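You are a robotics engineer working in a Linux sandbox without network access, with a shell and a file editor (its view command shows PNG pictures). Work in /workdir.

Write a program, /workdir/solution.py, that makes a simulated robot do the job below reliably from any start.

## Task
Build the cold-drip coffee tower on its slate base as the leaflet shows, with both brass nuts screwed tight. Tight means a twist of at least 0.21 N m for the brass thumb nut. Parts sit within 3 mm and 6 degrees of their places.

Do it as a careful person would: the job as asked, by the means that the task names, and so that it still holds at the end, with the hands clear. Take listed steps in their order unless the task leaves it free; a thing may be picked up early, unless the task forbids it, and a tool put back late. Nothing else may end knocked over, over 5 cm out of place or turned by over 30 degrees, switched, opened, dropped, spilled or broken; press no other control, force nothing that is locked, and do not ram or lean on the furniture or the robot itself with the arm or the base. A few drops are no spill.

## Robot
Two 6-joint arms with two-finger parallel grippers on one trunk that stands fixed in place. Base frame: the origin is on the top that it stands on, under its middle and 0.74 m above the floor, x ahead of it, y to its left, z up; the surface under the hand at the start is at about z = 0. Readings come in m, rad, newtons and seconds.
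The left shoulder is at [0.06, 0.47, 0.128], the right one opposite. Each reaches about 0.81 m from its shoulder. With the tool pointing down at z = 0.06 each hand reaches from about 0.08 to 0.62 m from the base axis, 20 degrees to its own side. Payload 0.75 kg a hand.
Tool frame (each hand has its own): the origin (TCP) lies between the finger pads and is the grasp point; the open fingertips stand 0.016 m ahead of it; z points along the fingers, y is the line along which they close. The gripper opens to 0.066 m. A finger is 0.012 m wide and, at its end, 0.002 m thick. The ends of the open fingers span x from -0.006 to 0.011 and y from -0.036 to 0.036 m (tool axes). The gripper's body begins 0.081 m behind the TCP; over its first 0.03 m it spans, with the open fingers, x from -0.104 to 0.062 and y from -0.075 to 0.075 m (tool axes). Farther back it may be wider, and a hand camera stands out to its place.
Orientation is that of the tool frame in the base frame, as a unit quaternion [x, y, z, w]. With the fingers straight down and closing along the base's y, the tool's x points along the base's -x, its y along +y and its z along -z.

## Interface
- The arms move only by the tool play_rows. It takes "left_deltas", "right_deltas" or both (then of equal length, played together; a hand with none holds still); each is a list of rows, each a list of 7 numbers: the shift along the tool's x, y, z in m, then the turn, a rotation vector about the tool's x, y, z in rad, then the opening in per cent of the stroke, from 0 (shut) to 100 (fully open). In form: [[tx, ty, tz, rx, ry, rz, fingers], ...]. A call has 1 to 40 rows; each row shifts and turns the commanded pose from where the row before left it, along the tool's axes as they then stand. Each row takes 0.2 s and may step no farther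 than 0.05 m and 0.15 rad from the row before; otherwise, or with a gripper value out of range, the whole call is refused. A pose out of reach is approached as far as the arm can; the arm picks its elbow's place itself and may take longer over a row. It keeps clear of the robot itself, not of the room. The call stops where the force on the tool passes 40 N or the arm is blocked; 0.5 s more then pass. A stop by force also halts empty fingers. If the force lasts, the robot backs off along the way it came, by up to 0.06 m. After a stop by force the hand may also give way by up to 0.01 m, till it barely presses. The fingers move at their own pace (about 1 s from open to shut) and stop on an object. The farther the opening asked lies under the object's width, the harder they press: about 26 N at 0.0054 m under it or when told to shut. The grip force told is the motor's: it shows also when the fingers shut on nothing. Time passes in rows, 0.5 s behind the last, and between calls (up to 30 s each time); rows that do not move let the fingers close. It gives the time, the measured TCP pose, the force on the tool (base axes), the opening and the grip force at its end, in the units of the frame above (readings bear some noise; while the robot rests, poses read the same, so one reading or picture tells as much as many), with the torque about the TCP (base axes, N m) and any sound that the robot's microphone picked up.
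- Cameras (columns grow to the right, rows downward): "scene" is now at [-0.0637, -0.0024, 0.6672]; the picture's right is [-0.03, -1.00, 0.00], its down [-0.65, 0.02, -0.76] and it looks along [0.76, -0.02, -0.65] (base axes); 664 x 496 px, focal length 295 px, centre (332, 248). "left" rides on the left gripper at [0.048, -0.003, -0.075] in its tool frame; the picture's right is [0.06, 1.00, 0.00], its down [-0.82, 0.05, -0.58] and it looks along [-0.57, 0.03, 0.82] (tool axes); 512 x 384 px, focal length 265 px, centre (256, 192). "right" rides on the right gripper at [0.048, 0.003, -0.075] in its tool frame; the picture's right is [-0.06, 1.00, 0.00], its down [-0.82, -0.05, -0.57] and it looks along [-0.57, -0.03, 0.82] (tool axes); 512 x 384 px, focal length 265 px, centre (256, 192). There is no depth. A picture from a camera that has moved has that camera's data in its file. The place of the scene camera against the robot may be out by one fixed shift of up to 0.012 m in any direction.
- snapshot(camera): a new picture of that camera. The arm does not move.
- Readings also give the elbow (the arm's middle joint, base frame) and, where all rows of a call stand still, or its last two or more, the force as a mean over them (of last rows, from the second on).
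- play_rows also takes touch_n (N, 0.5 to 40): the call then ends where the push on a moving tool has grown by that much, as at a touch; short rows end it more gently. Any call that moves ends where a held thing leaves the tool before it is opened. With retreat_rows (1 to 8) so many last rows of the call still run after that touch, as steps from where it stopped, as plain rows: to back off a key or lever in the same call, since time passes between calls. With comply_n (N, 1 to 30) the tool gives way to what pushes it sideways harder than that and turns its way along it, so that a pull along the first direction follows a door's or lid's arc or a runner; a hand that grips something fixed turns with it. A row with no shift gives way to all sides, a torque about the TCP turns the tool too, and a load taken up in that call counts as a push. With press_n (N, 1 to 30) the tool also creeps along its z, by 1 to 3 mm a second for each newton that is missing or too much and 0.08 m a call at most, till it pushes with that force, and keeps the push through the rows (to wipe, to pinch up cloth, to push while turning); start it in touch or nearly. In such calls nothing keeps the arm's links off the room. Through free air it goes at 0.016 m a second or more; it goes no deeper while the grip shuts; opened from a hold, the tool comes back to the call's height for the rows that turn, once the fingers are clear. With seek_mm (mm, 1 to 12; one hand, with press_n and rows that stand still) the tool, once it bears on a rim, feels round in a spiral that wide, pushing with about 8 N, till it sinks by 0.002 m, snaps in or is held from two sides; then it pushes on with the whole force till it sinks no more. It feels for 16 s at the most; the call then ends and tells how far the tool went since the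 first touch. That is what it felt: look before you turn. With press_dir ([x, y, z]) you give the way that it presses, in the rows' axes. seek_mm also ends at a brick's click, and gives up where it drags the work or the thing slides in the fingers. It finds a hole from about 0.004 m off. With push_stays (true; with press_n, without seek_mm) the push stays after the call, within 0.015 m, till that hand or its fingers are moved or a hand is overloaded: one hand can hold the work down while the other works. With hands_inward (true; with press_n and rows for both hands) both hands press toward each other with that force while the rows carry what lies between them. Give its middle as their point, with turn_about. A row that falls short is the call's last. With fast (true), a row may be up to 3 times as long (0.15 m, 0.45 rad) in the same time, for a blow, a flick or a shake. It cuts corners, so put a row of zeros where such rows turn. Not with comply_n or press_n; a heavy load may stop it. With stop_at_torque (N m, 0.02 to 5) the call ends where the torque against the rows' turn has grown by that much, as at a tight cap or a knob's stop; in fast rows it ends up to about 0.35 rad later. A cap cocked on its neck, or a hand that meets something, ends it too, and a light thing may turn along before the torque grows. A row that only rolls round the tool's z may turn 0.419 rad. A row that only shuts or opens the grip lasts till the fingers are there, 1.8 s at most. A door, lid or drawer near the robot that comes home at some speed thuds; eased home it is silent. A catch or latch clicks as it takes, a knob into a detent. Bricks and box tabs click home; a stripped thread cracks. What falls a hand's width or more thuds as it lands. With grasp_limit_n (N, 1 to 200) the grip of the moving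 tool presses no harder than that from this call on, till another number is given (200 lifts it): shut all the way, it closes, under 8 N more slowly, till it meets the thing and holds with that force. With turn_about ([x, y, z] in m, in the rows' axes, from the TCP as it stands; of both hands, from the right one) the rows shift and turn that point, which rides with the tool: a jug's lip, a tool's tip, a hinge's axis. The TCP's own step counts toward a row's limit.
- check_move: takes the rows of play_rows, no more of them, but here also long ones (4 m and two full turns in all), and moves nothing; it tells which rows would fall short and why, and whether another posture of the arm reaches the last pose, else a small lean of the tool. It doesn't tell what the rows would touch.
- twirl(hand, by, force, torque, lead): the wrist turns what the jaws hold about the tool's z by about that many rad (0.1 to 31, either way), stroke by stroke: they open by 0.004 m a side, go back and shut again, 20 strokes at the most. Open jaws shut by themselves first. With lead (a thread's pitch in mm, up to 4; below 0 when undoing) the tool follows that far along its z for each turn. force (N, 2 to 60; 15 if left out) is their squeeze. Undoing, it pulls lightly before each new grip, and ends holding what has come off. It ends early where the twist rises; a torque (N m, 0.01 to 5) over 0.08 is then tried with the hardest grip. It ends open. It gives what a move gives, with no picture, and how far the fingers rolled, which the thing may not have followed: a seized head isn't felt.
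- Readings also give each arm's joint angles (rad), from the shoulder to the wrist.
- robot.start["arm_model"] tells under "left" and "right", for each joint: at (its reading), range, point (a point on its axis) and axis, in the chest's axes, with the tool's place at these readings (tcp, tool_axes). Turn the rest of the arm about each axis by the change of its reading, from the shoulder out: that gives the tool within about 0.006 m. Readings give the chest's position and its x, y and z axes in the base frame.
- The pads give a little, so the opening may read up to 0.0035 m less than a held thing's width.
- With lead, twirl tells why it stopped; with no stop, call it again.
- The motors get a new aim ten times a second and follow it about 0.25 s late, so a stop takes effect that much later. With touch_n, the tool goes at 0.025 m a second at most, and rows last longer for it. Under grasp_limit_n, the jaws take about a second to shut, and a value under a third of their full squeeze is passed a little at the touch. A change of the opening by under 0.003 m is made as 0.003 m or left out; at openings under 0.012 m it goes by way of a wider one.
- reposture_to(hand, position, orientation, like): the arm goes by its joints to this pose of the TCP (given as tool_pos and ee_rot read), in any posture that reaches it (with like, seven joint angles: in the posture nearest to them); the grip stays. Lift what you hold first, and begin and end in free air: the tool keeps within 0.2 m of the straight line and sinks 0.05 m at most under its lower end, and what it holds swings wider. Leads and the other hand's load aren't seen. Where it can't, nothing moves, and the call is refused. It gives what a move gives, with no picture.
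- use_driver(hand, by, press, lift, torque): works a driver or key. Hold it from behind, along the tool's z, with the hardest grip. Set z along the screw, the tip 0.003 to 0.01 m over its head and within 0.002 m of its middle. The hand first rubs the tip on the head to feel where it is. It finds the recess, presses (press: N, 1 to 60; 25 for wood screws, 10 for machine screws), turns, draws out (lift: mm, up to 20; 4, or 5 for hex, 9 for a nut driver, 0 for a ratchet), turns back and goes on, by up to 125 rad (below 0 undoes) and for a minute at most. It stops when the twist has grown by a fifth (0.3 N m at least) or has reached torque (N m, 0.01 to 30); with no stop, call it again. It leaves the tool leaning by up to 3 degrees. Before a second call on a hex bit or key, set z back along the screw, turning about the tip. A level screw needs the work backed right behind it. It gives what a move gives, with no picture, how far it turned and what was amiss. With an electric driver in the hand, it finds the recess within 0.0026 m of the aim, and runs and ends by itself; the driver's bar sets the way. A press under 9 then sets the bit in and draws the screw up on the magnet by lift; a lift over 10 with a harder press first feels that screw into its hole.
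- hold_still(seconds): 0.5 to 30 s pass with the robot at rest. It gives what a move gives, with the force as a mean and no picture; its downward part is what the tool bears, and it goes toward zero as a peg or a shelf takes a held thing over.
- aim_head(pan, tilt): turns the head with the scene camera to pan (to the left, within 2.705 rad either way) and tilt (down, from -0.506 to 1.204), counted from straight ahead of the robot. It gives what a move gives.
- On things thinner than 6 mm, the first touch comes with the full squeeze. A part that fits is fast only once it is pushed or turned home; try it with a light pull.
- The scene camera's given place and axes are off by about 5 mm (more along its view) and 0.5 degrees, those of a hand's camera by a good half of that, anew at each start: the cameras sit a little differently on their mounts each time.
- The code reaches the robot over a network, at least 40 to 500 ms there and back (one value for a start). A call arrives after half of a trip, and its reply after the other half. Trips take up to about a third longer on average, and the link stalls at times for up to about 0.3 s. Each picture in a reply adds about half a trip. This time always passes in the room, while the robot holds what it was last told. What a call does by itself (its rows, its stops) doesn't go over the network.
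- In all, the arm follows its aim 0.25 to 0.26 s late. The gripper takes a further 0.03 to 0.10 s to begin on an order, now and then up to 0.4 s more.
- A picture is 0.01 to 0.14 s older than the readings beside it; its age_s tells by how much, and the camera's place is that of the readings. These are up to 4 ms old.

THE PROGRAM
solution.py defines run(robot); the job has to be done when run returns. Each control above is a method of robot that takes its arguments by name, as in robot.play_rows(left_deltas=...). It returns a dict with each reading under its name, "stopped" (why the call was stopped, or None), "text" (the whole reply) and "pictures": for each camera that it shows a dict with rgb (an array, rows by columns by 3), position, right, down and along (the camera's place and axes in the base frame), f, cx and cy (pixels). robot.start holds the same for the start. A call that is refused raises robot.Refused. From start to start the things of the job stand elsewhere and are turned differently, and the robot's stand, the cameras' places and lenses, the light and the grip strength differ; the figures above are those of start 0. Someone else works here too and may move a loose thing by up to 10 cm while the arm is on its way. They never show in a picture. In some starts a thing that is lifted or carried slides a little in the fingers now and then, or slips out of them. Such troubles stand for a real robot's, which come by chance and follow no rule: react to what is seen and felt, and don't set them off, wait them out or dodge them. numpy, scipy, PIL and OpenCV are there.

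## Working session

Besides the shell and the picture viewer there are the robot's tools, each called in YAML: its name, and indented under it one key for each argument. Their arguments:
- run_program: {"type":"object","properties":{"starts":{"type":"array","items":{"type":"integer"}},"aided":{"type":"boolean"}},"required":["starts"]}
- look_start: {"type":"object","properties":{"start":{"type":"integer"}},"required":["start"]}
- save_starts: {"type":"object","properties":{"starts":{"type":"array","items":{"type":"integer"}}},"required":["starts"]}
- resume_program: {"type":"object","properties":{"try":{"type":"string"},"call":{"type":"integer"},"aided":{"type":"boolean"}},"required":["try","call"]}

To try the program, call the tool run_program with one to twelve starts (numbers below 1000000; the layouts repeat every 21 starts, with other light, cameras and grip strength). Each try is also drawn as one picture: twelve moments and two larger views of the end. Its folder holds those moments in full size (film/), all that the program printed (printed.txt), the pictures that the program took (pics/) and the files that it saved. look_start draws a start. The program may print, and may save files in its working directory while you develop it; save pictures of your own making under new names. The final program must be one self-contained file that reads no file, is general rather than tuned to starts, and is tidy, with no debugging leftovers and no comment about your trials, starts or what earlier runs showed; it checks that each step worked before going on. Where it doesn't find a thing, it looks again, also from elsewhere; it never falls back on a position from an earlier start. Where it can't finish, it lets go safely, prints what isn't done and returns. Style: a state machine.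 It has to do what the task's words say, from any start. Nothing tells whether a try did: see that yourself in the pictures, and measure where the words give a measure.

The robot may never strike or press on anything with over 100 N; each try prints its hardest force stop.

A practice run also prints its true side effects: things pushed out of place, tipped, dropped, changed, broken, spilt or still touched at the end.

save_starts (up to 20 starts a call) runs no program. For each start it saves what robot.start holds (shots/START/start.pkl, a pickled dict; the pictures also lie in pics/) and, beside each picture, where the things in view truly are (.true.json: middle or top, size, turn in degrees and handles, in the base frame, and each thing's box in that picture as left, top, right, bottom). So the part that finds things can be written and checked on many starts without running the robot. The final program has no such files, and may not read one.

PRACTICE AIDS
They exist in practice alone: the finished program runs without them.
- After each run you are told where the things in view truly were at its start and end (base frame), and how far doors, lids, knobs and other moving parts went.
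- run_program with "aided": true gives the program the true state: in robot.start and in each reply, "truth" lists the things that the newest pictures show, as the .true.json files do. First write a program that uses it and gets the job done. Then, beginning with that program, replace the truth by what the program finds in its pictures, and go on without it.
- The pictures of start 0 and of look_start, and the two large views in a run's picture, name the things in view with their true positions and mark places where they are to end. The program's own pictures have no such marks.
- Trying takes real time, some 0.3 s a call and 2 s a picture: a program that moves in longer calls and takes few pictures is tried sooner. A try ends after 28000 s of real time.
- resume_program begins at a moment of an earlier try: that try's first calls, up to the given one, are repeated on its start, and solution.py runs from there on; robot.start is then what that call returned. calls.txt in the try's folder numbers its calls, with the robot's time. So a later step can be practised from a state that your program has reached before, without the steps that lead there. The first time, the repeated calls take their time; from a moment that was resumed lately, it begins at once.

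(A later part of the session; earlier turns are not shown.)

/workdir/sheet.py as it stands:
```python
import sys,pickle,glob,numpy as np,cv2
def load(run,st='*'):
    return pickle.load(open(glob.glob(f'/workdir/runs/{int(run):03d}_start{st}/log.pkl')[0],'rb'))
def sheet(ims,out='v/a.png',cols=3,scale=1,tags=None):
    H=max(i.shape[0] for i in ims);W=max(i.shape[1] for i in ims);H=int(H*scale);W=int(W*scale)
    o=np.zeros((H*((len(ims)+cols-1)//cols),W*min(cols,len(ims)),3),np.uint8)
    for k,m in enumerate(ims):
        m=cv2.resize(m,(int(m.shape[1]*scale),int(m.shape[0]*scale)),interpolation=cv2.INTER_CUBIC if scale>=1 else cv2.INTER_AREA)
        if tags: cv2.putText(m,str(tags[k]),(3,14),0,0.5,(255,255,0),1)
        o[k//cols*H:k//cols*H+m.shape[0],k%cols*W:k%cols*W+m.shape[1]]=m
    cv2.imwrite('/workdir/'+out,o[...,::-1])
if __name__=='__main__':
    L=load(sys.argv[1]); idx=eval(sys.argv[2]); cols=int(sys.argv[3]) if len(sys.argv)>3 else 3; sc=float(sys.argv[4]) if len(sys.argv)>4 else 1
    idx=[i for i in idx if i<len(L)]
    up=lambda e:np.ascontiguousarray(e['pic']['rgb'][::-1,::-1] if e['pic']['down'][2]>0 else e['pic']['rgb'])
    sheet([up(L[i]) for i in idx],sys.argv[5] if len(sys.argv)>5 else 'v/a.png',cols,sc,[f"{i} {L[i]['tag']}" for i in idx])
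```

```bash
cd /workdir && cat src/60* src/70*
```

```text
# ---------------------------------------------------------------- handling things

class Workshop(Bench):
    """Takes, puts, drags and screws."""

    def approach(self, thing, visit):
        """Brings the open jaws round a thing, looking twice on the way."""
        arm, local = visit.arm, inverse(thing.pose) @ visit.pose
        self.travel(arm, backed(visit.pose))
        view = arm.view()
        self.scene.loosen(thing, thing.kind.doubt(1.5))
        self.register(arm, view, thing)
        self.audit(view)
        self.fit(arm, view, [thing], slide=12, reaches=(8, 4, 2))
        arm.glide(backed(thing.pose @ local, 30 * MM))
        self.fit(arm, arm.view(), [thing])
        arm.opening = visit.hold.opening
        for back, within in ((14 * MM, 1.5 * MM), (0, 0.8 * MM)):
            arm.glide(backed(thing.pose @ local, back), 5 * MM)
            arm.settle(backed(thing.pose @ local, back), within=within)

    @staticmethod
    def shut(arm, thing, hold):
        arm.grip(0)
        if not -5 * MM < arm.width - hold.width < 2 * MM:
            raise Setback(f"the jaws missed the {thing.kind.name}")

    def take(self, part, taking):
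        arm = taking.arm
        self.approach(part, taking)
        self.shut(arm, part, taking.hold)
        held = inverse(arm.pose) @ part.pose
        held[1, 3] -= carry(held, (inverse(held) @ frame(PAD))[:3, 3] * part.kind.spine)[1]
        self.scene.put(arm.grasp, arm.tool, arm.pose @ frame(PAD), spread((1, 0.5, 1), (1.5, 2.5, 1)))
        self.scene.put(part, arm.grasp, arm.pose @ held, spread(0, 0))
        arm.load = part
        arm.glide(shifted(arm.pose, UP * LIFT), 6 * MM)
        self.check_load(arm)

    def check_load(self, arm):
        """Looks how the load lies in the jaws and where the hand is, and returns the view."""
        view, part = arm.view(), arm.load
        self.scene.loosen(arm.grasp, spread((1, 0.2, 1), (0.5, 2, 0.5)))
        before, outcomes = self.scene.memory(), []
        for handicap, slip in ((0, np.eye(4)), (0.05, self.slip(arm, view))):
            self.scene.recall(before)
            arm.grasp.local = slip @ arm.grasp.local
            trace = self.fit(arm, view, [part], reaches=(12, 7, 4, 2))[part]
            outcomes.append((support([trace]) - handicap, self.scene.memory()))
        self.scene.recall(best(outcomes)[0][1])
        self.register(arm, view)
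        return view

    def slip(self, arm, view):
        """The slide and the pivot between the pads, in the tool's frame, that lay the load best on the view's edges."""
        part, slides = arm.load, np.arange(-16, 17, 2) * MM
        poses = [arm.pose @ frame(PAD, rot_y(pivot * DEG)) @ frame(-PAD) @ inverse(arm.pose) @ part.pose
                 for pivot in range(-64, 65, 4)]
        search = Search([self.frozen(view)], self.besides(part))
        _, found = best(search.tries(part.kind, poses, lattice(slides, [0], slides) @ arm.pose[:3, :3].T))[0]
        return inverse(arm.pose) @ found.pose @ inverse(part.pose) @ arm.pose

    @staticmethod
    def hold_of(arm, slack):
        return Hold(inverse(arm.load.pose) @ arm.pose, arm.width + 1 * MM, slack=slack)

    @staticmethod
    def seating(arm, place, near):
        """The tool pose, close to a given one, that has the load at its place."""
        held, pose = inverse(arm.pose) @ arm.load.pose, place.pose
        axes = (inverse(pose) @ near @ held)[:3, :3]
        spin = np.arctan2(axes[1, 0] - axes[0, 1], axes[0, 0] + axes[1, 1])
        if not place.kind.round:
            spin -= wrap(spin, 2 * np.pi / place.kind.folds)
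        return pose @ frame(axes=rot_z(spin)) @ inverse(held)

    def put(self, place, putting):
        """Brings the load over a place, lets it down there, feeling round if it sticks, and leaves it."""
        arm, height = putting.arm, place.sink + 4 * MM
        hover = UP * (place.sink + HOVER)
        self.travel(arm, backed(shifted(putting.pose, hover)))
        self.audit(self.check_load(arm))
        if norm(step_between(putting.pose, self.seating(arm, place, putting.pose)) / spread(8, 9)) > 1:
            raise Setback(f"the {place.kind.name} has shifted in the hand")
        arm.glide(shifted(self.seating(arm, place, putting.pose), hover))
        for attempt in range(8):
            self.check_load(arm)
            aside = compass(2.4 * attempt) * 0.6 * MM * np.sqrt(max(0, attempt - 1))
            goal = shifted(self.seating(arm, place, putting.pose), aside)
            left = self.lower(arm, goal, height, place.sink)
            self.jostle()
            if left < min(place.sink / 2, 5 * MM):
                return self.leave(arm, place, putting.hold)
            height = min(left + 5 * MM, place.sink + 4 * MM)
            arm.glide(shifted(goal, UP * height), 3 * MM)
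        arm.glide(shifted(goal, hover), 4 * MM)
        raise Setback(f"the {place.kind.name} does not go down")

    @staticmethod
    def lower(arm, goal, height, sink):
        """Lets the load down from a height over a tool pose till it rests, and returns the height that is left."""
        tip = carry(inverse(arm.pose) @ arm.load.pose, UP * arm.load.solid.corners[:, 2].min())
        arm.settle(shifted(goal, UP * height), tip, 0.9 * MM)
        left = wanted = -arm.miss(goal, tip)[2]
        stalls = 0
        while stalls < 1 + (left > 1.5 * MM) and left > -3 * MM:
            wanted = min(wanted, left + 2 * MM) - (10 if 12 * MM < left < sink - 28 * MM else 5) * MM
            wanted = max(wanted, left - 10 * MM)
            arm.nudge(shifted(goal, UP * wanted), tip, free=False)
            before, left = left, -arm.miss(goal, tip)[2]
            stalls = (stalls + 1) * (before - left < 1 * MM)
            if before - left > 3 * MM:
                arm.learn()
        return left

    def jostle(self):
        """Allows for the tower having been nudged."""
        self.scene.loosen(self.base, self.base.kind.doubt(1))
        for part in self.built:
            self.scene.loosen(part, part.kind.doubt(0.3))

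    def leave(self, arm, place, hold):
        """Lets go of the load, backs off and looks how it has come to rest."""
        part, arm.load = arm.load, None
        self.scene.put(part, place.parent, place.pose, part.kind.doubt(2))
        self.release(arm, hold.opening)
        view = arm.view()
        self.register(arm, view, part)
        if self.fit(arm, view, [part])[part].support < 0.45:
            self.lose(part)
        return part

    def release(self, arm, opening):
        arm.grip(opening)
        self.withdraw(arm, -arm.pose[:3, 2])

    @staticmethod
    def withdraw(arm, direction):
        """Goes straight out of close quarters, as far as the arm reaches."""
        for distance in np.linspace(LOOK_BACK, 10 * MM, 7):
            path = arm.straight(arm.pose, shifted(arm.pose, direction * distance), 6 * MM)
            if path:
                return arm.follow(path)

    def drag(self, taking, poses):
        """Slides the base over the table along with the tool."""
        arm, base = taking.arm, self.base
        self.approach(base, taking)
        self.shut(arm, base, taking.hold)
        held = inverse(arm.pose) @ base.pose
        try:
            arm.trace([shifted(pose, -UP * 1 * MM) for pose in poses[1:]])
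        finally:
            moved = arm.pose @ held
            self.scene.put(base, None, frame(moved[:3, 3] * (1, 1, 0), rot_z(heading(moved[:, 0]))), base.kind.doubt(6))
        self.release(arm, taking.hold.opening)
        view = arm.view()
        self.register(arm, view, base)
        if self.fit(arm, view, [base], slide=40, rolls=range(-12, 13, 3), reaches=(12, 7, 4, 2))[base].support < 0.5:
            self.lose(base)

    def screw(self, nut):
        """Runs a nut down in long strokes, tightens it in short ones and returns the twist that it then bears."""
        span, visit = best_stroke(self.arms, nut.pose[:3, 3], self.besides(nut))
        if span < 20 * DEG:
            raise Setback("there is no room to turn the nut")
        arm, offset = visit.arm, frame(-nut.centre) @ visit.pose
        lowest = nut.centre[2] - nut.pose[2, 3] + NUT_SET - NUT_TRAVEL

        def swing_to(angle, step, drop=0.0, **options):
            now = span / 2 + wrap(heading(offset[:, 1]) - heading(arm.pose[:, 1]) - span / 2)
            angles = np.linspace(now, angle, int(abs(angle - now) / step) + 2)[1:]
            return arm.trace([frame(nut.centre - UP * drop, rot_z(-a)) @ offset for a in angles], **options)

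        def stroke(first, step, drop, limit):
            swing_to(first, 6 * DEG)
            arm.learn()
            if len(idle) % 4 == 0:
                self.jostle()
                self.scene.loosen(nut, nut.kind.doubt(0.4))
                self.fit(arm, arm.view(), [nut, *self.landmarks()])
            arm.settle(frame(nut.centre, rot_z(-first)) @ offset, PAD, 1 * MM)
            self.shut(arm, nut, visit.hold)
            twist = arm.twist - np.median(idle) if swing_to(span, step, drop, stop_at_torque=limit) else limit + 0.05
            arm.grip(visit.hold.opening)
            return twist

        self.approach(nut, visit)
        swing_to(span, 4 * DEG)
        idle, twists = [arm.twist], []
        for _ in range(int(1.7 * 2 * np.pi * NUT_TRAVEL / NUT_PITCH / span) + 12):
            if twists:
                twist = stroke(span - 16 * DEG, 1 * DEG, 0, 0.33)
            else:
                twist = stroke(0, 4 * DEG, 2 * MM, 0.06)
                idle.append(np.median(idle) + twist)
                nut.local = shifted(nut.local, -UP * min(NUT_PITCH * span / (2 * np.pi), nut.centre[2] - lowest))
            twists = twists + [twist] if twist > 0.09 else []
            if sum(twist > TIGHT + 0.02 for twist in twists) == 5 or len(twists) == 14:
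                self.withdraw(arm, -arm.pose[:3, 2])
                return sorted(twists)[-2]
        raise Setback("the nut turns without getting tight")

    def make_safe(self, arm):
        """After a setback: finds out whether a load is still there, and takes the hand out of close quarters."""
        part, arm.load = arm.load, None
        arm.grip(0 if part else max(arm.opening, arm.width + 10 * MM))
        if part and arm.width < EMPTY:
            self.lose(part)
        else:
            arm.load = part
        if self.room(arm).gaps(arm.angles).min() < 10 * MM:
            self.withdraw(arm, UP if arm.load else -arm.pose[:3, 2])


# ---------------------------------------------------------------- the state machine

State = enum.Enum("State", "DECIDE SURVEY SEARCH SITE HAUL PLAN TAKE PUT SET_DOWN SCREW RECOVER FINISH END")


class Job:
    """Each state is a method that returns the next state. A setback leads to RECOVER, too many of them to the finish."""
    PATIENCE = 14

    def __init__(self, robot):
        self.robot, self.shop = robot, Workshop(robot)
        self.sites = self.way = None
        self.tries, self.shunned, self.flaws = 0, [], []

    def run(self):
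        state = State.DECIDE
        while state is not State.END and self.tries < 2 * self.PATIENCE:
            try:
                state = getattr(self, state.name.lower())()
            except (Setback, self.robot.Refused) as setback:
                print(f"{state.name}: {setback}")
                self.tries += 1
                state = State.RECOVER
        undone = [f"the {step.kind.name} is not in place" for step in STEPS[len(self.shop.built):]] + self.flaws
        print("Not done: " + "; ".join(undone) if undone else "The tower is built.")

    @property
    def seat(self):
        return Seat(self.shop.base, STEPS[len(self.shop.built)], self.shop.built)

    @property
    def carrier(self):
        return next((arm for arm in self.shop.arms if arm.load), None)

    def planner(self, part):
        return Planner(self.shop.arms, part, self.shop.things, self.shunned)

    def accept(self, part):
        self.shop.scene.put(part, self.shop.base, part.pose, part.kind.doubt(1))
        self.shop.built.append(part)
        self.tries, self.shunned = 0, []
        print(f"The {part.kind.name} is in place.")

    def decide(self):
        if self.tries > self.PATIENCE or len(self.shop.built) == len(STEPS):
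            return State.SET_DOWN if self.carrier else State.FINISH
        if not self.shop.base:
            return State.SURVEY
        if self.shop.lost:
            return State.SEARCH
        if self.carrier:
            return State.PUT
        if self.sites is None:
            return State.SITE
        return State.HAUL if self.sites else State.PLAN

    def survey(self):
        views = self.shop.survey()
        self.shop.spot(views, False)
        self.shop.spot(views, True)
        for kind in self.shop.missing():
            self.shop.hunt(kind)
        return State.DECIDE

    def search(self):
        if self.shop.base in self.shop.lost:
            self.shop.recover_base()
            self.sites = [] if self.shop.built else None
        else:
            part = self.shop.lost[0]
            self.shop.recover_part(part)
            self.shop.hunt(part.kind)
        return State.DECIDE

    def site(self):
        self.sites = best_sites(self.shop.arms, self.shop.base, self.shop.besides(self.shop.base))
        return State.HAUL

    def haul(self):
        """Drags the base to the best site that it can be brought to."""
        shop, base, site = self.shop, self.shop.base, self.sites[0]
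        askew = base.yaw - heading(site[:, 0])
        there = norm(base.pose[:3, 3] - site[:3, 3]) < 8 * MM and abs(wrap(askew, np.pi)) < 4 * DEG
        leg = not there and self.tries < self.PATIENCE / 2 and best_haul(shop.arms, base, site, shop.besides(base))
        if leg:
            self.tries += 1
            shop.drag(*leg)
        elif there or len(self.sites) == 1:
            shop.scene.put(base, None, base.pose @ frame(axes=rot_z(wrap(askew, np.pi) - askew)), base.kind.doubt(1))
            self.sites, self.tries = [], 0
        else:
            del self.sites[0]
        return State.DECIDE

    def plan(self):
        """Checks whether the next part is in its seat, and if not, how to bring it there."""
        seat = self.seat
        parts, threaded = self.shop.loose(seat.kind), seat.kind.name == "nut"
        for part in parts:
            if seat.has(part, (0, NUT_TRAVEL * threaded)):
                self.way = Way(part=part, place=seat)
                return State.SCREW if threaded else self.accept(part) or State.DECIDE
        if not parts:
            self.shop.hunt(seat.kind)
            self.tries += self.PATIENCE // 2
            return State.DECIDE
        ways = [self.planner(part).transfer(part, seat) for part in parts]
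        if min(way.cost for way in ways) > 8:
            ways += [self.planner(part).relay(seat) for part in parts]
        ways = [way for way in ways if way.taking] or self.clearing_ways(parts[0])
        if not ways:
            raise Setback(f"there is no way to bring the {seat.kind.name}")
        self.way = min(ways, key=lambda way: way.cost)
        self.tries += 1
        return State.TAKE

    def clearing_ways(self, part):
        """A way to move the nearest neighbour that can be moved away from a part, if there is one."""
        shop = self.shop
        near = [thing for thing in shop.besides(part, *shop.built)
                if thing.kind.sink and norm(thing.centre - part.centre) < 0.12]
        for thing in sorted(near, key=lambda thing: clearance(thing, [part])):
            step = next(step for step in reversed(STEPS) if step.kind is thing.kind)
            way = self.planner(thing).relay(Place(thing.kind, shop.base.pose @ step.local, thing.kind.sink), 0.12)
            if way.taking:
                return [way]
        return []

    def take(self):
        self.shunned.append(self.way.taking.pose)
        self.shop.take(self.way.part, self.way.taking)
        self.shunned.pop()
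        self.way.puts = 0
        return State.PUT

    def put(self):
        arm, place = self.carrier, self.way.place
        hold = self.shop.hold_of(arm, self.way.taking.hold.slack)
        putting = cheapest(self.planner(arm.load).puttings(arm, hold, place), extra=lambda visit: visit.swinging(arm.angles))
        self.way.puts += 1
        if not putting or self.way.puts > 3:
            return State.SET_DOWN
        part = self.shop.put(place, putting)
        if isinstance(place, Seat) and part in self.shop.things and not place.has(part):
            self.shop.lose(part)
        return State.DECIDE

    def set_down(self):
        """Puts the load down on the table."""
        arm = self.carrier
        planner, hold = self.planner(arm.load), self.shop.hold_of(arm, Hold.slack)
        options = [(rest, cost, cheapest(planner.puttings(arm, hold, rest))) for cost, rest in planner.rests()]
        options = [(-cost - putting.cost, (rest, putting)) for rest, cost, putting in options if putting]
        if not options:
            raise Setback(f"there is no room to set the {arm.load.kind.name} down")
        self.shop.put(*best(options)[0][1])
        return State.DECIDE

    def screw(self):
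        nut, seat = self.way.part, self.way.place
        twist = self.shop.screw(nut)
        if not seat.has(nut, (NUT_TRAVEL, NUT_TRAVEL)):
            raise Setback("the nut is stuck short of the shelf")
        if twist < TIGHT:
            self.flaws.append(f"a nut took a twist of only {twist:.2f} N m")
        self.accept(nut)
        return State.DECIDE

    def recover(self):
        for arm in self.shop.arms:
            self.shop.make_safe(arm)
        return State.DECIDE

    def finish(self):
        for arm in self.shop.arms:
            self.shop.park(arm)
        return State.END


def run(robot):
    Job(robot).run()
```

```bash
cd /workdir && cat src/38*; cat harness.py full.py
```

```text
# ---------------------------------------------------------------- finding things

def lattice(*ranges):
    return np.stack(np.meshgrid(*ranges, indexing="ij"), -1).reshape(-1, len(ranges))


def directions(count):
    """Turns that point z evenly all round, the first straight up and the last straight down."""
    return [rot_z(2.4 * k) @ rot_y(np.arccos(up)) for k, up in enumerate(np.linspace(1, -1, count))]


class Thing(Body):
    def __init__(self, kind, pose=None):
        super().__init__(None, pose, kind.solid)
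        self.kind = kind

    @property
    def yaw(self):
        """The heading of its long side as it lies at rest."""
        return heading(self.pose[:3, :3] @ self.kind.rest[0])

    def covers(self, point):
        return self.solid.hull.distance(carry(inverse(self.pose), [point]))[0] < 2 * MM

    def overlaps(self, other):
        return self.covers(other.centre) or other.covers(self.centre)


def best(pairs, count=1):
    return sorted(pairs, key=lambda pair: -pair[0])[:count]


def support(traces):
    return sum(trace.support * trace.length for trace in traces) / (sum(trace.length for trace in traces) + 20)


class Search:
    """Finds things in views whose cameras are known: colour proposes spots and edges settle the pose."""
    CELL = 5 * MM
    XS, YS = np.arange(0.1, 0.8, CELL), np.arange(-0.66, 0.66, CELL)
    SURE, LIKELY, FAINT = 0.52, 0.4, 0.3

    def __init__(self, views, known):
        self.views, self.known = views, list(known)
        self.backs = {view: inverse(view.camera.pose) for view in views}
        self.layers = {}

    def screens(self, view):
        return view.screens + [(body.solid, self.backs[view] @ body.pose) for body in self.known]

    def sights(self, view, points):
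        """The indices of the points that show in a view, and these points in its camera's frame."""
        points = carry(self.backs[view], points)
        seen = np.flatnonzero(view.contains(points))
        seen = seen[unhidden(points[seen], self.screens(view))]
        return seen, points[seen]

    def layer(self, height, colours):
        """A map of how well the views agree on these colours at that height."""
        grid = lattice(self.XS, self.YS, [height])
        if height not in self.layers:
            self.layers[height] = {view: self.sights(view, grid) for view in self.views}
        votes, counts = np.zeros((2, len(grid)), np.float32)
        for view, (seen, points) in self.layers[height].items():
            votes[seen] += np.sqrt(view.tint_at(points, colours))
            counts[seen] += 1
        return np.square(votes / (counts + 0.6)).reshape(len(self.XS), -1)

    def footprint(self, kind, yaw):
        """A filter that is positive on a level cut through the part and negative in a band round it."""
        solid, half = kind.solid, int(kind.solid.radius / self.CELL) + 4
        span = np.arange(-half, half + 1) * self.CELL
        cut = lattice(span, span, [0]) @ rot_z(yaw) @ kind.rest + solid.centre
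        outside = (solid.hull if kind.round else solid).distance(cut).reshape(len(span), -1)
        inner = np.clip(0.5 - outside / self.CELL, 0, 1).astype(np.float32)
        band = cv2.dilate(inner, np.ones((5, 5))) - inner
        return inner / inner.sum() - band / band.sum()

    def spots(self, kind):
        """The places (centre, yaw) on the table where the kind's colour stands out in its shape, the clearest first."""
        heights = np.arange(12, 73, 12) * MM
        yaws = [0.0] if kind.round else np.arange(0, np.pi, 3 * DEG)
        filters = [self.footprint(kind, yaw) for yaw in yaws]
        scores, levels, turns = np.zeros((3, len(self.XS), len(self.YS)))
        for height in heights:
            layer = self.layer(height, kind.colours)
            for k, shape in enumerate(filters):
                score = cv2.filter2D(layer, -1, shape, borderType=cv2.BORDER_REPLICATE)
                better = score > scores
                scores[better], levels[better], turns[better] = score[better], height, k
        scores *= np.minimum(cv2.GaussianBlur(self.layer(heights[0], "table birch"), (0, 0), 8) / 0.3, 1)
        while scores.max() > 0.04:
            x, y = np.unravel_index(scores.argmax(), scores.shape)
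            yield np.array([self.XS[x], self.YS[y], levels[x, y]]), yaws[int(turns[x, y])]
            taken = np.zeros(scores.shape, np.uint8)
            taken[x, y] = 1
            scores *= taken + cv2.dilate(taken, (filters[int(turns[x, y])] != 0).astype(np.uint8)) == 0

    def footing(self, thing):
        """Near 1 if the thing stands on something, and less if it floats, sinks in or is upside down."""
        points = carry(thing.pose, thing.solid.skin(6 * MM))
        gaps = [other.solid.distance(carry(inverse(other.pose), points)).min() for other in self.known
                if norm(other.centre - thing.centre) < other.solid.radius + thing.solid.radius]
        return 0.55 + 0.05 * thing.pose[2, 2] + 0.4 * np.exp(-(min([points[:, 2].min(), *gaps]) / (7 * MM)) ** 2)

    def fill(self, thing):
        """How much of what shows of the thing has its colour."""
        tints, skin = [], thing.solid.skin(6 * MM)
        for view in self.views:
            front = skin[~thing.solid.hides(skin, inverse(self.backs[view] @ thing.pose)[:3, 3])]
            tints += list(view.tint_at(self.sights(view, carry(thing.pose, front))[1], thing.kind.colours))
        return sum(tints) / (len(tints) + 5)

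    def best_offset(self, views, kind, pose, offsets):
        """The share of edges that is met at the best of these offsets from a pose, and the thing there."""
        met, length = np.zeros(len(offsets)), 30.0
        for view, screens in views.items():
            trace = Trace(view, kind.solid, self.backs[view] @ pose, screens)
            met += trace.met_at(offsets @ self.backs[view][:3, :3].T)
            length += trace.length
        return met.max() / length, Thing(kind, shifted(pose, offsets[met.argmax()]))

    def refined(self, thing):
        kind, scene = thing.kind, Scene()
        doubt = spread(3, 10 if kind.round else 3) if kind.sink else spread((4, 4, 0), (0, 0, 2))
        middle = scene.add(Body(None, thing.pose @ frame(kind.solid.centre)), doubt)
        body = Body(middle, frame(-kind.solid.centre), kind.solid)
        return support(scene.fit(self.views, [body], self.known, reaches=(5, 3, 2)).values()), Thing(kind, body.pose)

    def judged(self, thing):
        """The merit of a part, from its edges, footing and colour, and the part moved to where it fits best."""
        share, thing = self.refined(thing)
        return share * self.footing(thing) * self.fill(thing) ** 0.3, thing

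    def tries(self, kind, poses, offsets):
        """The best offset for each pose, in the nearest few views."""
        views, centre = {}, carry(poses[0], kind.solid.centre) + offsets.mean(0)
        rim = centre + np.array(directions(30))[:, :, 2] * kind.solid.radius * 0.8
        for view in sorted(self.views, key=lambda view: norm(carry(self.backs[view], centre))):
            points = carry(self.backs[view], rim)
            points = points[view.contains(points)]
            screens = [screen for screen in self.screens(view) if len(unhidden(points, [screen])) < len(points)]
            if len(unhidden(points, screens)) > 6 and len(views) < 4:
                views[view] = screens
        return [self.best_offset(views, kind, pose, offsets) for pose in poses]

    def settle(self, kind, poses, offsets):
        """The merit and the part for what the views bear out best. The first and last poses are always tried out."""
        tries = self.tries(kind, poses, offsets)
        likely = best([(share * self.footing(thing), thing) for share, thing in best(tries[1:-1], 30)], 5)
        return best([self.judged(thing) for _, thing in [tries[0], tries[-1], *likely]])[0]

    def examine(self, kind, centre, yaw, thorough):
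        """The merit and the part near a centre. A thorough search also tries it on top of other things."""
        if kind.round:
            attitudes, along, across = directions(100), 18, 18
        else:
            attitudes, along, across = [rot_z(yaw + k * DEG + flip) @ kind.rest
                                        for k in range(-10, 11) for flip in (0, np.pi)], 60, 15
        poses, found = [kind.solid.standing(centre, axes) for axes in attitudes], []
        for lifts in (range(0, 9 if kind.round else 17, 4), range(12, 45, 4))[:1 + thorough]:
            offsets = lattice(range(-along, along + 1, 3), range(-across, across + 1, 3), lifts) @ rot_z(yaw).T
            found.append(self.settle(kind, poses, offsets * MM))
            if found[-1][0] > self.SURE:
                break
        return best(found)[0]

    def near(self, part):
        """The merit and the part if it has only tipped, sunk or risen from where it was."""
        kind, tilts = part.kind, np.arange(-3, 4) * (15 if part.kind.round else 4) * DEG
        poses = [frame(part.centre, turn(tilt)) @ frame(-part.centre) @ part.pose for tilt in lattice(tilts, tilts, [0])]
        across, rise = np.arange(-12, 13, 3) * MM, kind.sink + 12 * MM
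        return self.settle(kind, [part.pose, *poses], lattice(across, across, np.arange(-rise, rise, 3 * MM)))

    def parts(self, kinds, thorough):
        """The best pairs of merit and thing for these kinds, no two in one place."""
        found, sure, chosen = [], [], []
        known = [thing for thing in self.known if thing.kind.round]
        for kind in sorted(set(kinds), key=lambda kind: -kind.solid.radius):
            spots = (spot for spot in self.spots(kind) if not any(thing.covers(spot[0]) for thing in sure + known))
            for centre, yaw in islice(spots, 12 if thorough else 5):
                found.append(self.examine(kind, centre, yaw, thorough))
                sure += [thing for merit, thing in found[-1:] if merit > self.SURE]
                if sum(thing.kind is kind for thing in sure) == kinds.count(kind):
                    break
        lacking = list(kinds)
        for merit, thing in sorted(found, key=lambda pair: -pair[0] * min(pair[1].solid.radius, 28 * MM) ** 0.4):
            if thing.kind in lacking and not any(thing.overlaps(other) for _, other in chosen):
                lacking.remove(thing.kind)
                chosen.append((merit, thing))
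        return chosen

    def sweep(self, kind):
        """The support and the thing for one of the big things that lie flat, by its edges alone."""
        xs, ys, yaws = GROUNDS[kind.name]
        offsets = lattice(np.arange(*xs, self.CELL), np.arange(*ys, self.CELL), [kind.solid.centre[2]])
        poses = [kind.solid.standing(offsets.mean(0), rot_z(yaw * DEG)) for yaw in np.arange(*yaws, 0.4 / kind.solid.radius)]
        return best([self.refined(thing) for _, thing in best(self.tries(kind, poses, offsets - offsets.mean(0)), 4)])[0]


# Where the big things are looked for: ranges of x, y and yaw in degrees.
GROUNDS = {"leaflet": ((0.1, 0.3), (-0.22, 0.22), (55, 125)), "base": ((0.33, 0.69), (-0.26, 0.26), (0, 180)),
           "frame board": ((0.33, 0.67), (-0.58, -0.1), (50, 130)),
           "glassware board": ((0.33, 0.67), (0.1, 0.58), (50, 130))}


# development harness: logs calls, fits and truth
import sys,os,time,traceback,gzip
import sol
from aid import *
np.set_printoptions(precision=1,suppress=True,linewidth=200)
class H: f=None; n=0; truth=[]; tag=''; calls=0; t=0; bench=None; last=None
def log(*a):
    if H.f is None: H.f=open('log.txt','w')
    print('%4d'%H.calls,*a,file=H.f,flush=True)
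class Spy:
    def __init__(s,rb): s.rb=rb; s.start=rb.start; s.Refused=rb.Refused; s.rec=[]; H.truth=rb.start.get('truth') or []
    def __getattr__(s,name):
        def call(**k):
            r=getattr(s.rb,name)(**k); H.calls+=1; H.t=r.get('time_s',H.t)
            if r.get('truth') and r.get('pictures'): H.truth=r['truth']; watch()
            if r.get('pictures'): H.n+=1
            s.rec.append((name,k,{**r,'pictures':{c:{**p,'rgb':None} for c,p in (r.get('pictures') or {}).items()}}))
            ex=[l for l in r['text'].split('\n') if not l.startswith(('left_','right_','time','chest','head','left joints','right joints','truth','taken'))]
            if ex and name!='snapshot': log('  !',name,ex)
            return r
        return call
    def save(s): pickle.dump((s.start,s.rec),open('rec.pkl','wb'))
def things(): 
    t=H.truth; return t['things'] if isinstance(t,dict) else t
SEEN=[]
def watch():
    used=[]
    for t in sorted([t for t in things() if kind_name(t['name']) and 'centre' in t],key=lambda t:min([norm(np.subtract(t['centre'],o['centre'])) for o in SEEN if o['name']==t['name']],default=9)):
        same=[o for o in SEEN if o['name']==t['name']]; c=[o for o in same if not any(o is u for u in used)]
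        o=min(c,key=lambda o:norm(np.subtract(t['centre'],o['centre'])),default=None); d=norm(np.subtract(t['centre'],o['centre'])) if o else 9
        if d>.015 and len(same)<1+(kind_name(t['name']) in('nut','post')): o=dict(t); o['c0']=t['centre'],t.get('tilt'); SEEN.append(o); d=0
        if o is None: continue
        used.append(o); o.update(t)
        held=H.bench and any(a.load and a.load.kind.name==kind_name(t['name']) for a in H.bench.arms)
        if norm(np.subtract(t['centre'],o['c0'][0]))>.004 or abs(t.get('tilt',0)-(o['c0'][1] or 0))>6:
            if not held: log('  TRUTH MOVED',t['name'],o['c0'],'->',t['centre'],t.get('tilt'))
            o['c0']=t['centre'],t.get('tilt')
def gauge():
    b=H.bench; T=[]
    for n in ('frame board','glassware board'):
        T+=[(np.array(o['centre'][:2]),t.pose[:2,3]) for o in SEEN if kind_name(o['name'])==n for t in b.things if t.kind.name==n]
    if len(T)<2: return np.eye(4)
    a=heading(T[1][0]-T[0][0])-heading(T[1][1]-T[0][1]); R=rot_z(a); return frame(np.r_[(T[0][0]+T[1][0])/2,0]-R@np.r_[(T[0][1]+T[1][1])/2,0],R)
def truth_of(b):
    c=[t for t in SEEN if kind_name(t['name'])==b.kind.name]
    return min(c,key=lambda t:norm(t['centre']-b.centre)) if c else None
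def say(b):
    t=truth_of(b); tilt=angle_between(b.pose[:3,2],UP)/DEG
    return '%s tilt %.1f'%(b.kind.name,tilt)+(' err %s ttilt %s'%((carry(gauge(),b.centre)-t['centre'])*1e3,t['tilt']) if t else ' at %s'%(b.centre*1e3))
def overlay(view,traces):
    if not hasattr(view,'m'): view.m=np.ascontiguousarray((255*(view.rgb/255.)**.7).astype(np.uint8)); view.n=H.n; cv2.putText(view.m,'%d %s'%(H.n,H.tag),(3,14),0,0.5,(255,255,0),1)
    for t in traces:
        for p,b in zip(np.round(t.pixels).astype(int),t.border):
            if 0<=p[0]<view.m.shape[1] and 0<=p[1]<view.m.shape[0]: view.m[p[1],p[0]]=(0,255,0) if b else (255,0,255)
    os.makedirs('o',exist_ok=True); cv2.imwrite('o/%03d.jpg'%view.n,view.m[...,::-1],[1,95,cv2.IMWRITE_JPEG_SAMPLING_FACTOR,0x111111])
def wrap_(cls,name,after=None,before=None):
    f=getattr(cls,name)
    def g(s,*a,**k):
        if before: before(s,*a,**k)
        r=f(s,*a,**k)
        if after: after(s,r,*a,**k)
        return r
    setattr(cls,name,g)
def after_fit(s,r,arm,view,bodies,**k):
    overlay(view,r.values()); main=[b for b in bodies if hasattr(b,'kind') and (len(bodies)<3 or b.kind.name=='base') and r[b].length>20]
    ln=sum(t.length for t in r.values())
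    log('fit',H.n,'sup %.2f len %d'%(sum(t.length*t.support for t in r.values())/(ln+1e-9),ln),*['| %.2f %s'%(r[b].support,say(b)) for b in main], *(['grasp',step_between(frame(PAD),arm.grasp.local)/spread(1,1)] if bodies==[arm.load] else []))
wrap_(Bench,'fit',after_fit)
wrap_(Arm,'grip',lambda s,r,o,**k:log('grip %.1f -> %.1f force %.1f'%(o*1e3,s.width*1e3,s.reply[s.side+'_finger_force'])))
def an(s,r,pose,tip,free=True): log('   nudge' if free else '   LOWER','miss',s.miss(pose,tip)/spread(1,1),'z %.1f'%(carry(s.pose,tip)[2]*1e3),'F',np.array(s.reply[s.side+'_force']),'lead',(s.aim-s.angles)*1e3)
wrap_(Arm,'nudge',an)
def guarded(f):
    def run(robot):
        spy=Spy(robot)
        try: f(spy)
        except Abort: print('aborted')
        except Exception: log(traceback.format_exc()); print(traceback.format_exc()[-300:])
        finally: spy.save()
    return run
# ---- state pickles for resume_program
def _ids(robot):
    d={'robot':robot,'GRIPPER':GRIPPER,**{'F%d'%k:v for k,v in FINGERS.items()}}
    for n,k in KINDS.items(): d['K'+n]=k; d['S'+n]=k.solid
    return d
def dump(o,name):
    ids={id(v):k for k,v in _ids(o.robot).items()}
    class P(pickle.Pickler):
        def persistent_id(s,o): return ids.get(id(o))
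    os.makedirs('st',exist_ok=True); P(gzip.open('st/%s.pkl'%name,'wb',1)).dump((o,H.calls,H.n,SEEN))
def load(robot,path):
    ids=_ids(robot)
    class U(pickle.Unpickler):
        def persistent_load(s,k): return ids[k]
    o,H.calls,H.n,SEEN[:]=U(gzip.open(path,'rb')).load(); H.bench=getattr(o,'shop',o)
    return o
Visit.__getstate__=lambda s:{k:v for k,v in s.__dict__.items() if k!='stages'}
Place.__getstate__=lambda s:{**s.__dict__,'puttings':{}}
class Abort(Exception): pass
def hooks(limit=8,until=99):
    H.setbacks=0
    def pr(m):
        log('PRINT',m)
        if 'in place.' not in m: print('%d'%H.calls,m[:100]); H.setbacks+=1
        if H.setbacks>limit: raise Abort
    sol.print=pr
    wrap_(Arm,'view',lambda s,r:dump(H.bench,'v%d'%H.n))
    for st in State:
        if st.name not in('END','DECIDE'):
            def bf(j,n=st.name):
                k=len(j.shop.built); H.tag='%s %s'%(n,STEPS[k].kind.name if k<14 else ''); log('=====',H.tag,'pic',H.n,'t %d cpu %d'%(H.t,time.process_time())); dump(j,'j%d'%H.calls)
                if k>=until: raise Abort
                if n=='TAKE': log('WAY',say(j.way.part),j.way.taking.arm.side,'%.1f'%j.way.cost,desc(j.way.taking),type(j.way.place).__name__)
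                if n=='HAUL': log('SITE',j.sites[0][:2,3]*1e3,round(heading(j.sites[0][:,0])/DEG),'base',j.shop.base.pose[:2,3]*1e3,round(j.shop.base.yaw/DEG))
            wrap_(Job,st.name.lower(),before=bf)
    wrap_(Job,'accept',before=lambda j,p:log('ACCEPT',say(p),'miss',(p.centre-j.seat.centre)*1e3,'true miss',rel(p,STEPS[len(j.shop.built)])))
    wrap_(Workshop,'put',before=lambda s,p,v:log('PUTTING',desc(v)))
    wrap_(Search,'parts',lambda s,r,k,t:[log('found %.2f'%m,say(x),len(s.views)) for m,x in r])
    wrap_(Search,'examine',lambda s,r,k,c,y,t:len(s.views)<3 and log('examined %.2f'%r[0],say(r[1])))
    wrap_(Search,'near',lambda s,r,p:log('near %.2f'%r[0],say(r[1])))
    wrap_(Search,'sweep',lambda s,r,k:log('sweep',k.name,'%.2f'%r[0]))
    A=[]
    wrap_(Search,'judged',lambda s,r,t:len(s.views)==1 and A.append('%s %.2f'%(t.kind.name,r[0])))
    f=Bench.audit
    def audit(s,v):
        A.clear()
        try: f(s,v)
        finally: log('audit',H.n,*A)
    Bench.audit=audit
    wrap_(Bench,'lose',before=lambda s,t:log('LOSE',say(t)))
    wrap_(Arm,'trace',lambda s,r,p,**k:k and log('   stroke',len(p),r,'Tz %.2f w %.1f'%(s.twist,s.width*1e3),'F',np.array(s.reply[s.side+'_force']),'z %.1f'%(s.pose[2,3]*1e3)))
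def rel(p,step):
    t,b=truth_of(p),truth_of(H.bench.base)
    if not t or not b: return None
    y=b['yaw']*DEG; y+=np.pi*(np.cos(y-H.bench.base.yaw)<0)
    return (t['centre']-carry(frame(np.r_[b['centre'][:2],0],rot_z(y))@step.local,p.solid.centre))*1e3
import sys; sys.path.insert(0,'/workdir')
from harness import *
@guarded
def run(robot):
    hooks(6); j=Job(robot); H.bench=j.shop; watch(); j.run()
```

```bash
cd /workdir && cat mock.py rp.py zoom.py ov.py ed.py; ls; ls runs | tail -5
```

```text
# logic dry run with mocked perception: python3 mock.py "[layouts]" [verbose]
import sys,time,traceback
import sol
from aid import *
np.set_printoptions(precision=2,suppress=True,linewidth=200)
V=len(sys.argv)>2
class Dry:
    class Refused(Exception): pass
    def __init__(s,st):
        s.start=st; s.r={k:v for k,v in st.items() if k!='pictures'}; s.r['text']=''; s.rows=s.calls=0; s.turned=0
        s.q={h:np.delete(s.r[h+'_joint angles'],2)*JOINT_SIGNS[h] for h in SHOULDERS}
    def play_rows(s,**k):
        s.calls+=1
        for i,h in enumerate(SHOULDERS):
            arm=s.job.shop.arms[i]
            for row in k.get(h+'_deltas',[]):
                assert norm(row[:3])<=.05 and norm(row[3:6])<=.15 and 0<=row[6]<=100; s.rows+=1
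                s.q[h]=joint_angles(link_frames(s.q[h])[-1]@frame(row[:3],turn(row[3:6]))); s.r[h+'_gripper_width']=max(row[6]*.00066,getattr(arm,'w',0)*(row[6]==0))
                if 'stop_at_torque' in k: s.turned+=norm(row[3:6])
            s.r[h+'_wrist_torque']=[0,0,.17+.28*(s.turned>37 and 'stop_at_torque' in k)]
            s.r[h+'_joint angles']=np.insert(s.q[h]*JOINT_SIGNS[h],2,0); s.r[h+'_tool_pos']=link_frames(s.q[h])[-1][:3,3]+SHOULDERS[h]
        return {**s.r,'pictures':{},'stopped':None}
class T: support=.8; length=500
def out(*a): print(*a,end='\n' if V else ' ',flush=True)
def mock(s):
    def survey(b):
        b.things=[b.scene.add(Thing(KINDS[n],p),spread(1,1)) for n,p in pickle.load(open(f'worlds/{s}.pkl','rb'))]; b.base=b.things[1]
        for a in b.arms: b.park(a)
    Bench.survey=survey
    if 'site' not in sys.argv: sol.best_sites=lambda arms,base,o:[pickle.load(open('worlds/site%d.pkl'%s,'rb')),base.pose]
Bench.spot=Bench.audit=lambda *a:None
Bench.fit=lambda b,arm,view,bodies,**k:{x:T for x in bodies}
Arm.view=lambda a:None
Workshop.slip=lambda *a:np.eye(4)
def shut(arm,thing,hold): arm.w=hold.width-.0008; arm.grip(0)
Workshop.shut=staticmethod(shut)
def lower(arm,goal,height,sink): arm.glide(goal,3*MM); return 0
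Workshop.lower=staticmethod(lower)
def wrap_(cls,name,after=None,before=None):
    f=getattr(cls,name)
    def g(s,*a,**k):
        if before: before(s,*a,**k)
        r=f(s,*a,**k)
        if after: after(s,r,*a,**k)
        return r
    setattr(cls,name,g)
def bt(j):
    w=j.way; out('%s%s:%s%.1f'%(w.part.kind.name[:3],'' if isinstance(w.place,Seat) else '>REST',w.taking.arm.side[0],w.cost),*([desc(w.taking),w.place.centre] if V else []))
wrap_(Job,'take',before=bt)
if V: wrap_(Workshop,'put',before=lambda s,p,v:out('     put',desc(v)))
wrap_(Workshop,'screw',before=lambda s,n:setattr(s.robot,'turned',0))
_bs=sol.best_stroke
def bs(*a):
    r=_bs(*a)
    if a[0][0].robot.job.sites==[]: out('(%s%d)'%(r[1] and r[1].arm.side[0],r[0]/DEG))
    return r
sol.best_stroke=bs
sol.print=lambda m:'in place.' in m or out('<'+m[:70]+'>')
if __name__=='__main__':
  for s in eval(sys.argv[1]):
    mock(s); rb=Dry(pickle.load(open(f'shots/{s}/start.pkl','rb'))); rb.job=j=Job(rb); t=time.time(); out(s)
    try: j.run()
    except Exception: traceback.print_exc()
    print('base',j.shop.base.pose[:2,3],round(j.shop.base.yaw/DEG),'sim %ds cpu %ds'%(rb.rows*.2+rb.calls*.8,time.time()-t),flush=True)
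# replay robot: feeds recorded replies to changed code
import os,sys; sys.path.insert(0,'/workdir'); os.makedirs('/tmp/rp',exist_ok=True)
from harness import *
from vis import draw
import glob
def record(run,s):
    d='/workdir/runs/%03d_start%d/'%(run,s); st,rec=pickle.load(open(d+'rec.pkl','rb')); P=iter(sorted(glob.glob(d+'pics/*.png'),key=lambda f:int(os.path.basename(f).split('_')[0]))[3:])
    for _,_,r in rec:
        for c,p in r['pictures'].items():
            f=next(P); assert c in f
            if p['rgb'] is None: p['rgb']=f
    return st,rec
def at_view(run,s,n):
    "bench, arm, view as they were when picture n was taken"
    rb=Replay(run,s); b=load(rb,'/workdir/runs/%03d_start%d/st/v%d.pkl'%(run,s,n)); _,k,r=rb.rec[H.calls-1]; arm=[a for a in b.arms if a.side==k['camera']][0]; rb.i=H.calls
    return b,arm,View(decode(r)['pictures'][arm.side],arm.camera)
def decode(r): return {**r,'pictures':{c:{**p,'rgb':cv2.imread(p['rgb'])[...,::-1] if isinstance(p['rgb'],str) else cv2.imdecode(p['rgb'],1)} for c,p in r['pictures'].items()}}
class Replay:
    class Refused(Exception): pass
    def __init__(s,run,start,at=0): s.start,s.rec=record(run,start); s.i=at
    def snapshot(s,camera):
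        while s.rec[s.i][0]!='snapshot' or s.rec[s.i][1]['camera']!=camera: s.i+=1
        s.i+=1; return decode(s.rec[s.i-1][2])
    def play_rows(s,**k):
        j=s.i
        while j<len(s.rec) and s.rec[j][0]!='snapshot': j+=1
        j-=1
        while s.rec[j][0]=='snapshot': j-=1
        return s.rec[j][2]
    aim_head=hold_still=play_rows
def surveyed(run,s):
    SEEN.clear(); H.calls=H.n=0; cwd=os.getcwd(); os.chdir('/tmp/rp')
    b=Bench(Spy(Replay(run,s))); H.bench=b; watch(); v=b.survey(); os.chdir(cwd); return b,v
# python3 zoom.py kind "[(run,start,view),...]" : crops with the model drawn as it stood after that view
from rp import *
from sheet import sheet
def after_view(run,s,n):
    b,arm,v=at_view(run,s,n); arm_q=[(a.joints.angles,a.reply) for a in b.arms]; b2=load(b.robot,'/workdir/runs/%03d_start%d/st/v%d.pkl'%(run,s,n)); return b,arm,v
def crop(v,t,others,half=None,size=420):
    c=carry(inverse(v.camera.pose),t.centre); p=v.project(c); half=half or int(t.solid.radius/c[2]*v.focal*1.15); z=size/(2*half)
    M=np.array([[z,0,size/2-z*p[0]],[0,z,size/2-z*p[1]]]); m=cv2.warpAffine(np.ascontiguousarray((255*(v.rgb/255.)**.65).astype(np.uint8)),M,(size,size),flags=cv2.INTER_CUBIC)
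    tr=Scene.traces([v],[t],others)[v,t]
    for q,bo in zip(tr.pixels@M[:,:2].T+M[:,2],tr.border): cv2.circle(m,tuple(np.round(q).astype(int).tolist()),1,(0,255,0) if bo else (255,0,255),-1)
    return m
if __name__=='__main__':
    os.chdir('/tmp/rp'); ims=[]
    for run,s,n in eval(sys.argv[2]):
        b,arm,v=at_view(run,s,n); t=min([t for t in b.things if t.kind.name==sys.argv[1]],key=lambda t:norm(t.centre-arm.pose[:3,3]))
        b.register(arm,v,t); b.fit(arm,v,[t]); ims.append(crop(v,t,b.besides(t)+list(arm.fingers.values())))
    sheet(ims,cols=int(sys.argv[3]) if len(sys.argv)>3 else 3)
import sys,glob,cv2
from sheet import sheet
d=glob.glob('runs/%03d_start%s'%(int(sys.argv[1]),sys.argv[2]))[0]
ims=[cv2.imread(d+'/o/%03d.jpg'%i) for i in eval(sys.argv[3])]
sheet([m[...,::-1] for m in ims if m is not None],cols=int(sys.argv[4]) if len(sys.argv)>4 else 3,scale=float(sys.argv[5]) if len(sys.argv)>5 else 1)
def sub(f,*pairs):
    s=open(f).read()
    for a,b in zip(pairs[::2],pairs[1::2]):
        assert a in s,(f,a); s=s.replace(a,b)
    open(f,'w').write(s)
def between(f,a,b,new):
    s=open(f).read(); i=s.index(a); j=s.index(b,i+1) if b else len(s); open(f,'w').write(s[:i]+new+s[j:])
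__pycache__
aid.py
am.py
b1.pkl
b1.py
b1c.pkl
b2.pkl
b2.py
build.py
bundle.py
camerr.pkl
camerr.py
col.pkl
col.py
ctl.py
d.py
dev.py
dry.py
e.py
e1_.py
ed.py
f1.py
f2.py
f3.py
f3.sh
f4.py
f5.py
fingercal.py
full.py
harness.py
kin.py
main1.py
mock.py
mounts.pkl
nut1.py
nut2.py
nut3.py
nut4.py
ov.py
p1.py
p2.py
pics
plot.py
prof.py
rec.py
replay.py
rp.py
runs
s1.py
shapes.py
sheet.py
shots
simc.py
sol.py
solution.py
src
start0
t.py
t1.py
t2.py
t3.py
t4.py
t5.py
t6.py
t7.py
t8.py
tab.py
tm.py
top.py
v
vis.py
vt.py
w1.py
worlds
zoom.py
027_start12
027_start4
027_start5
027_start7
027_start9
```

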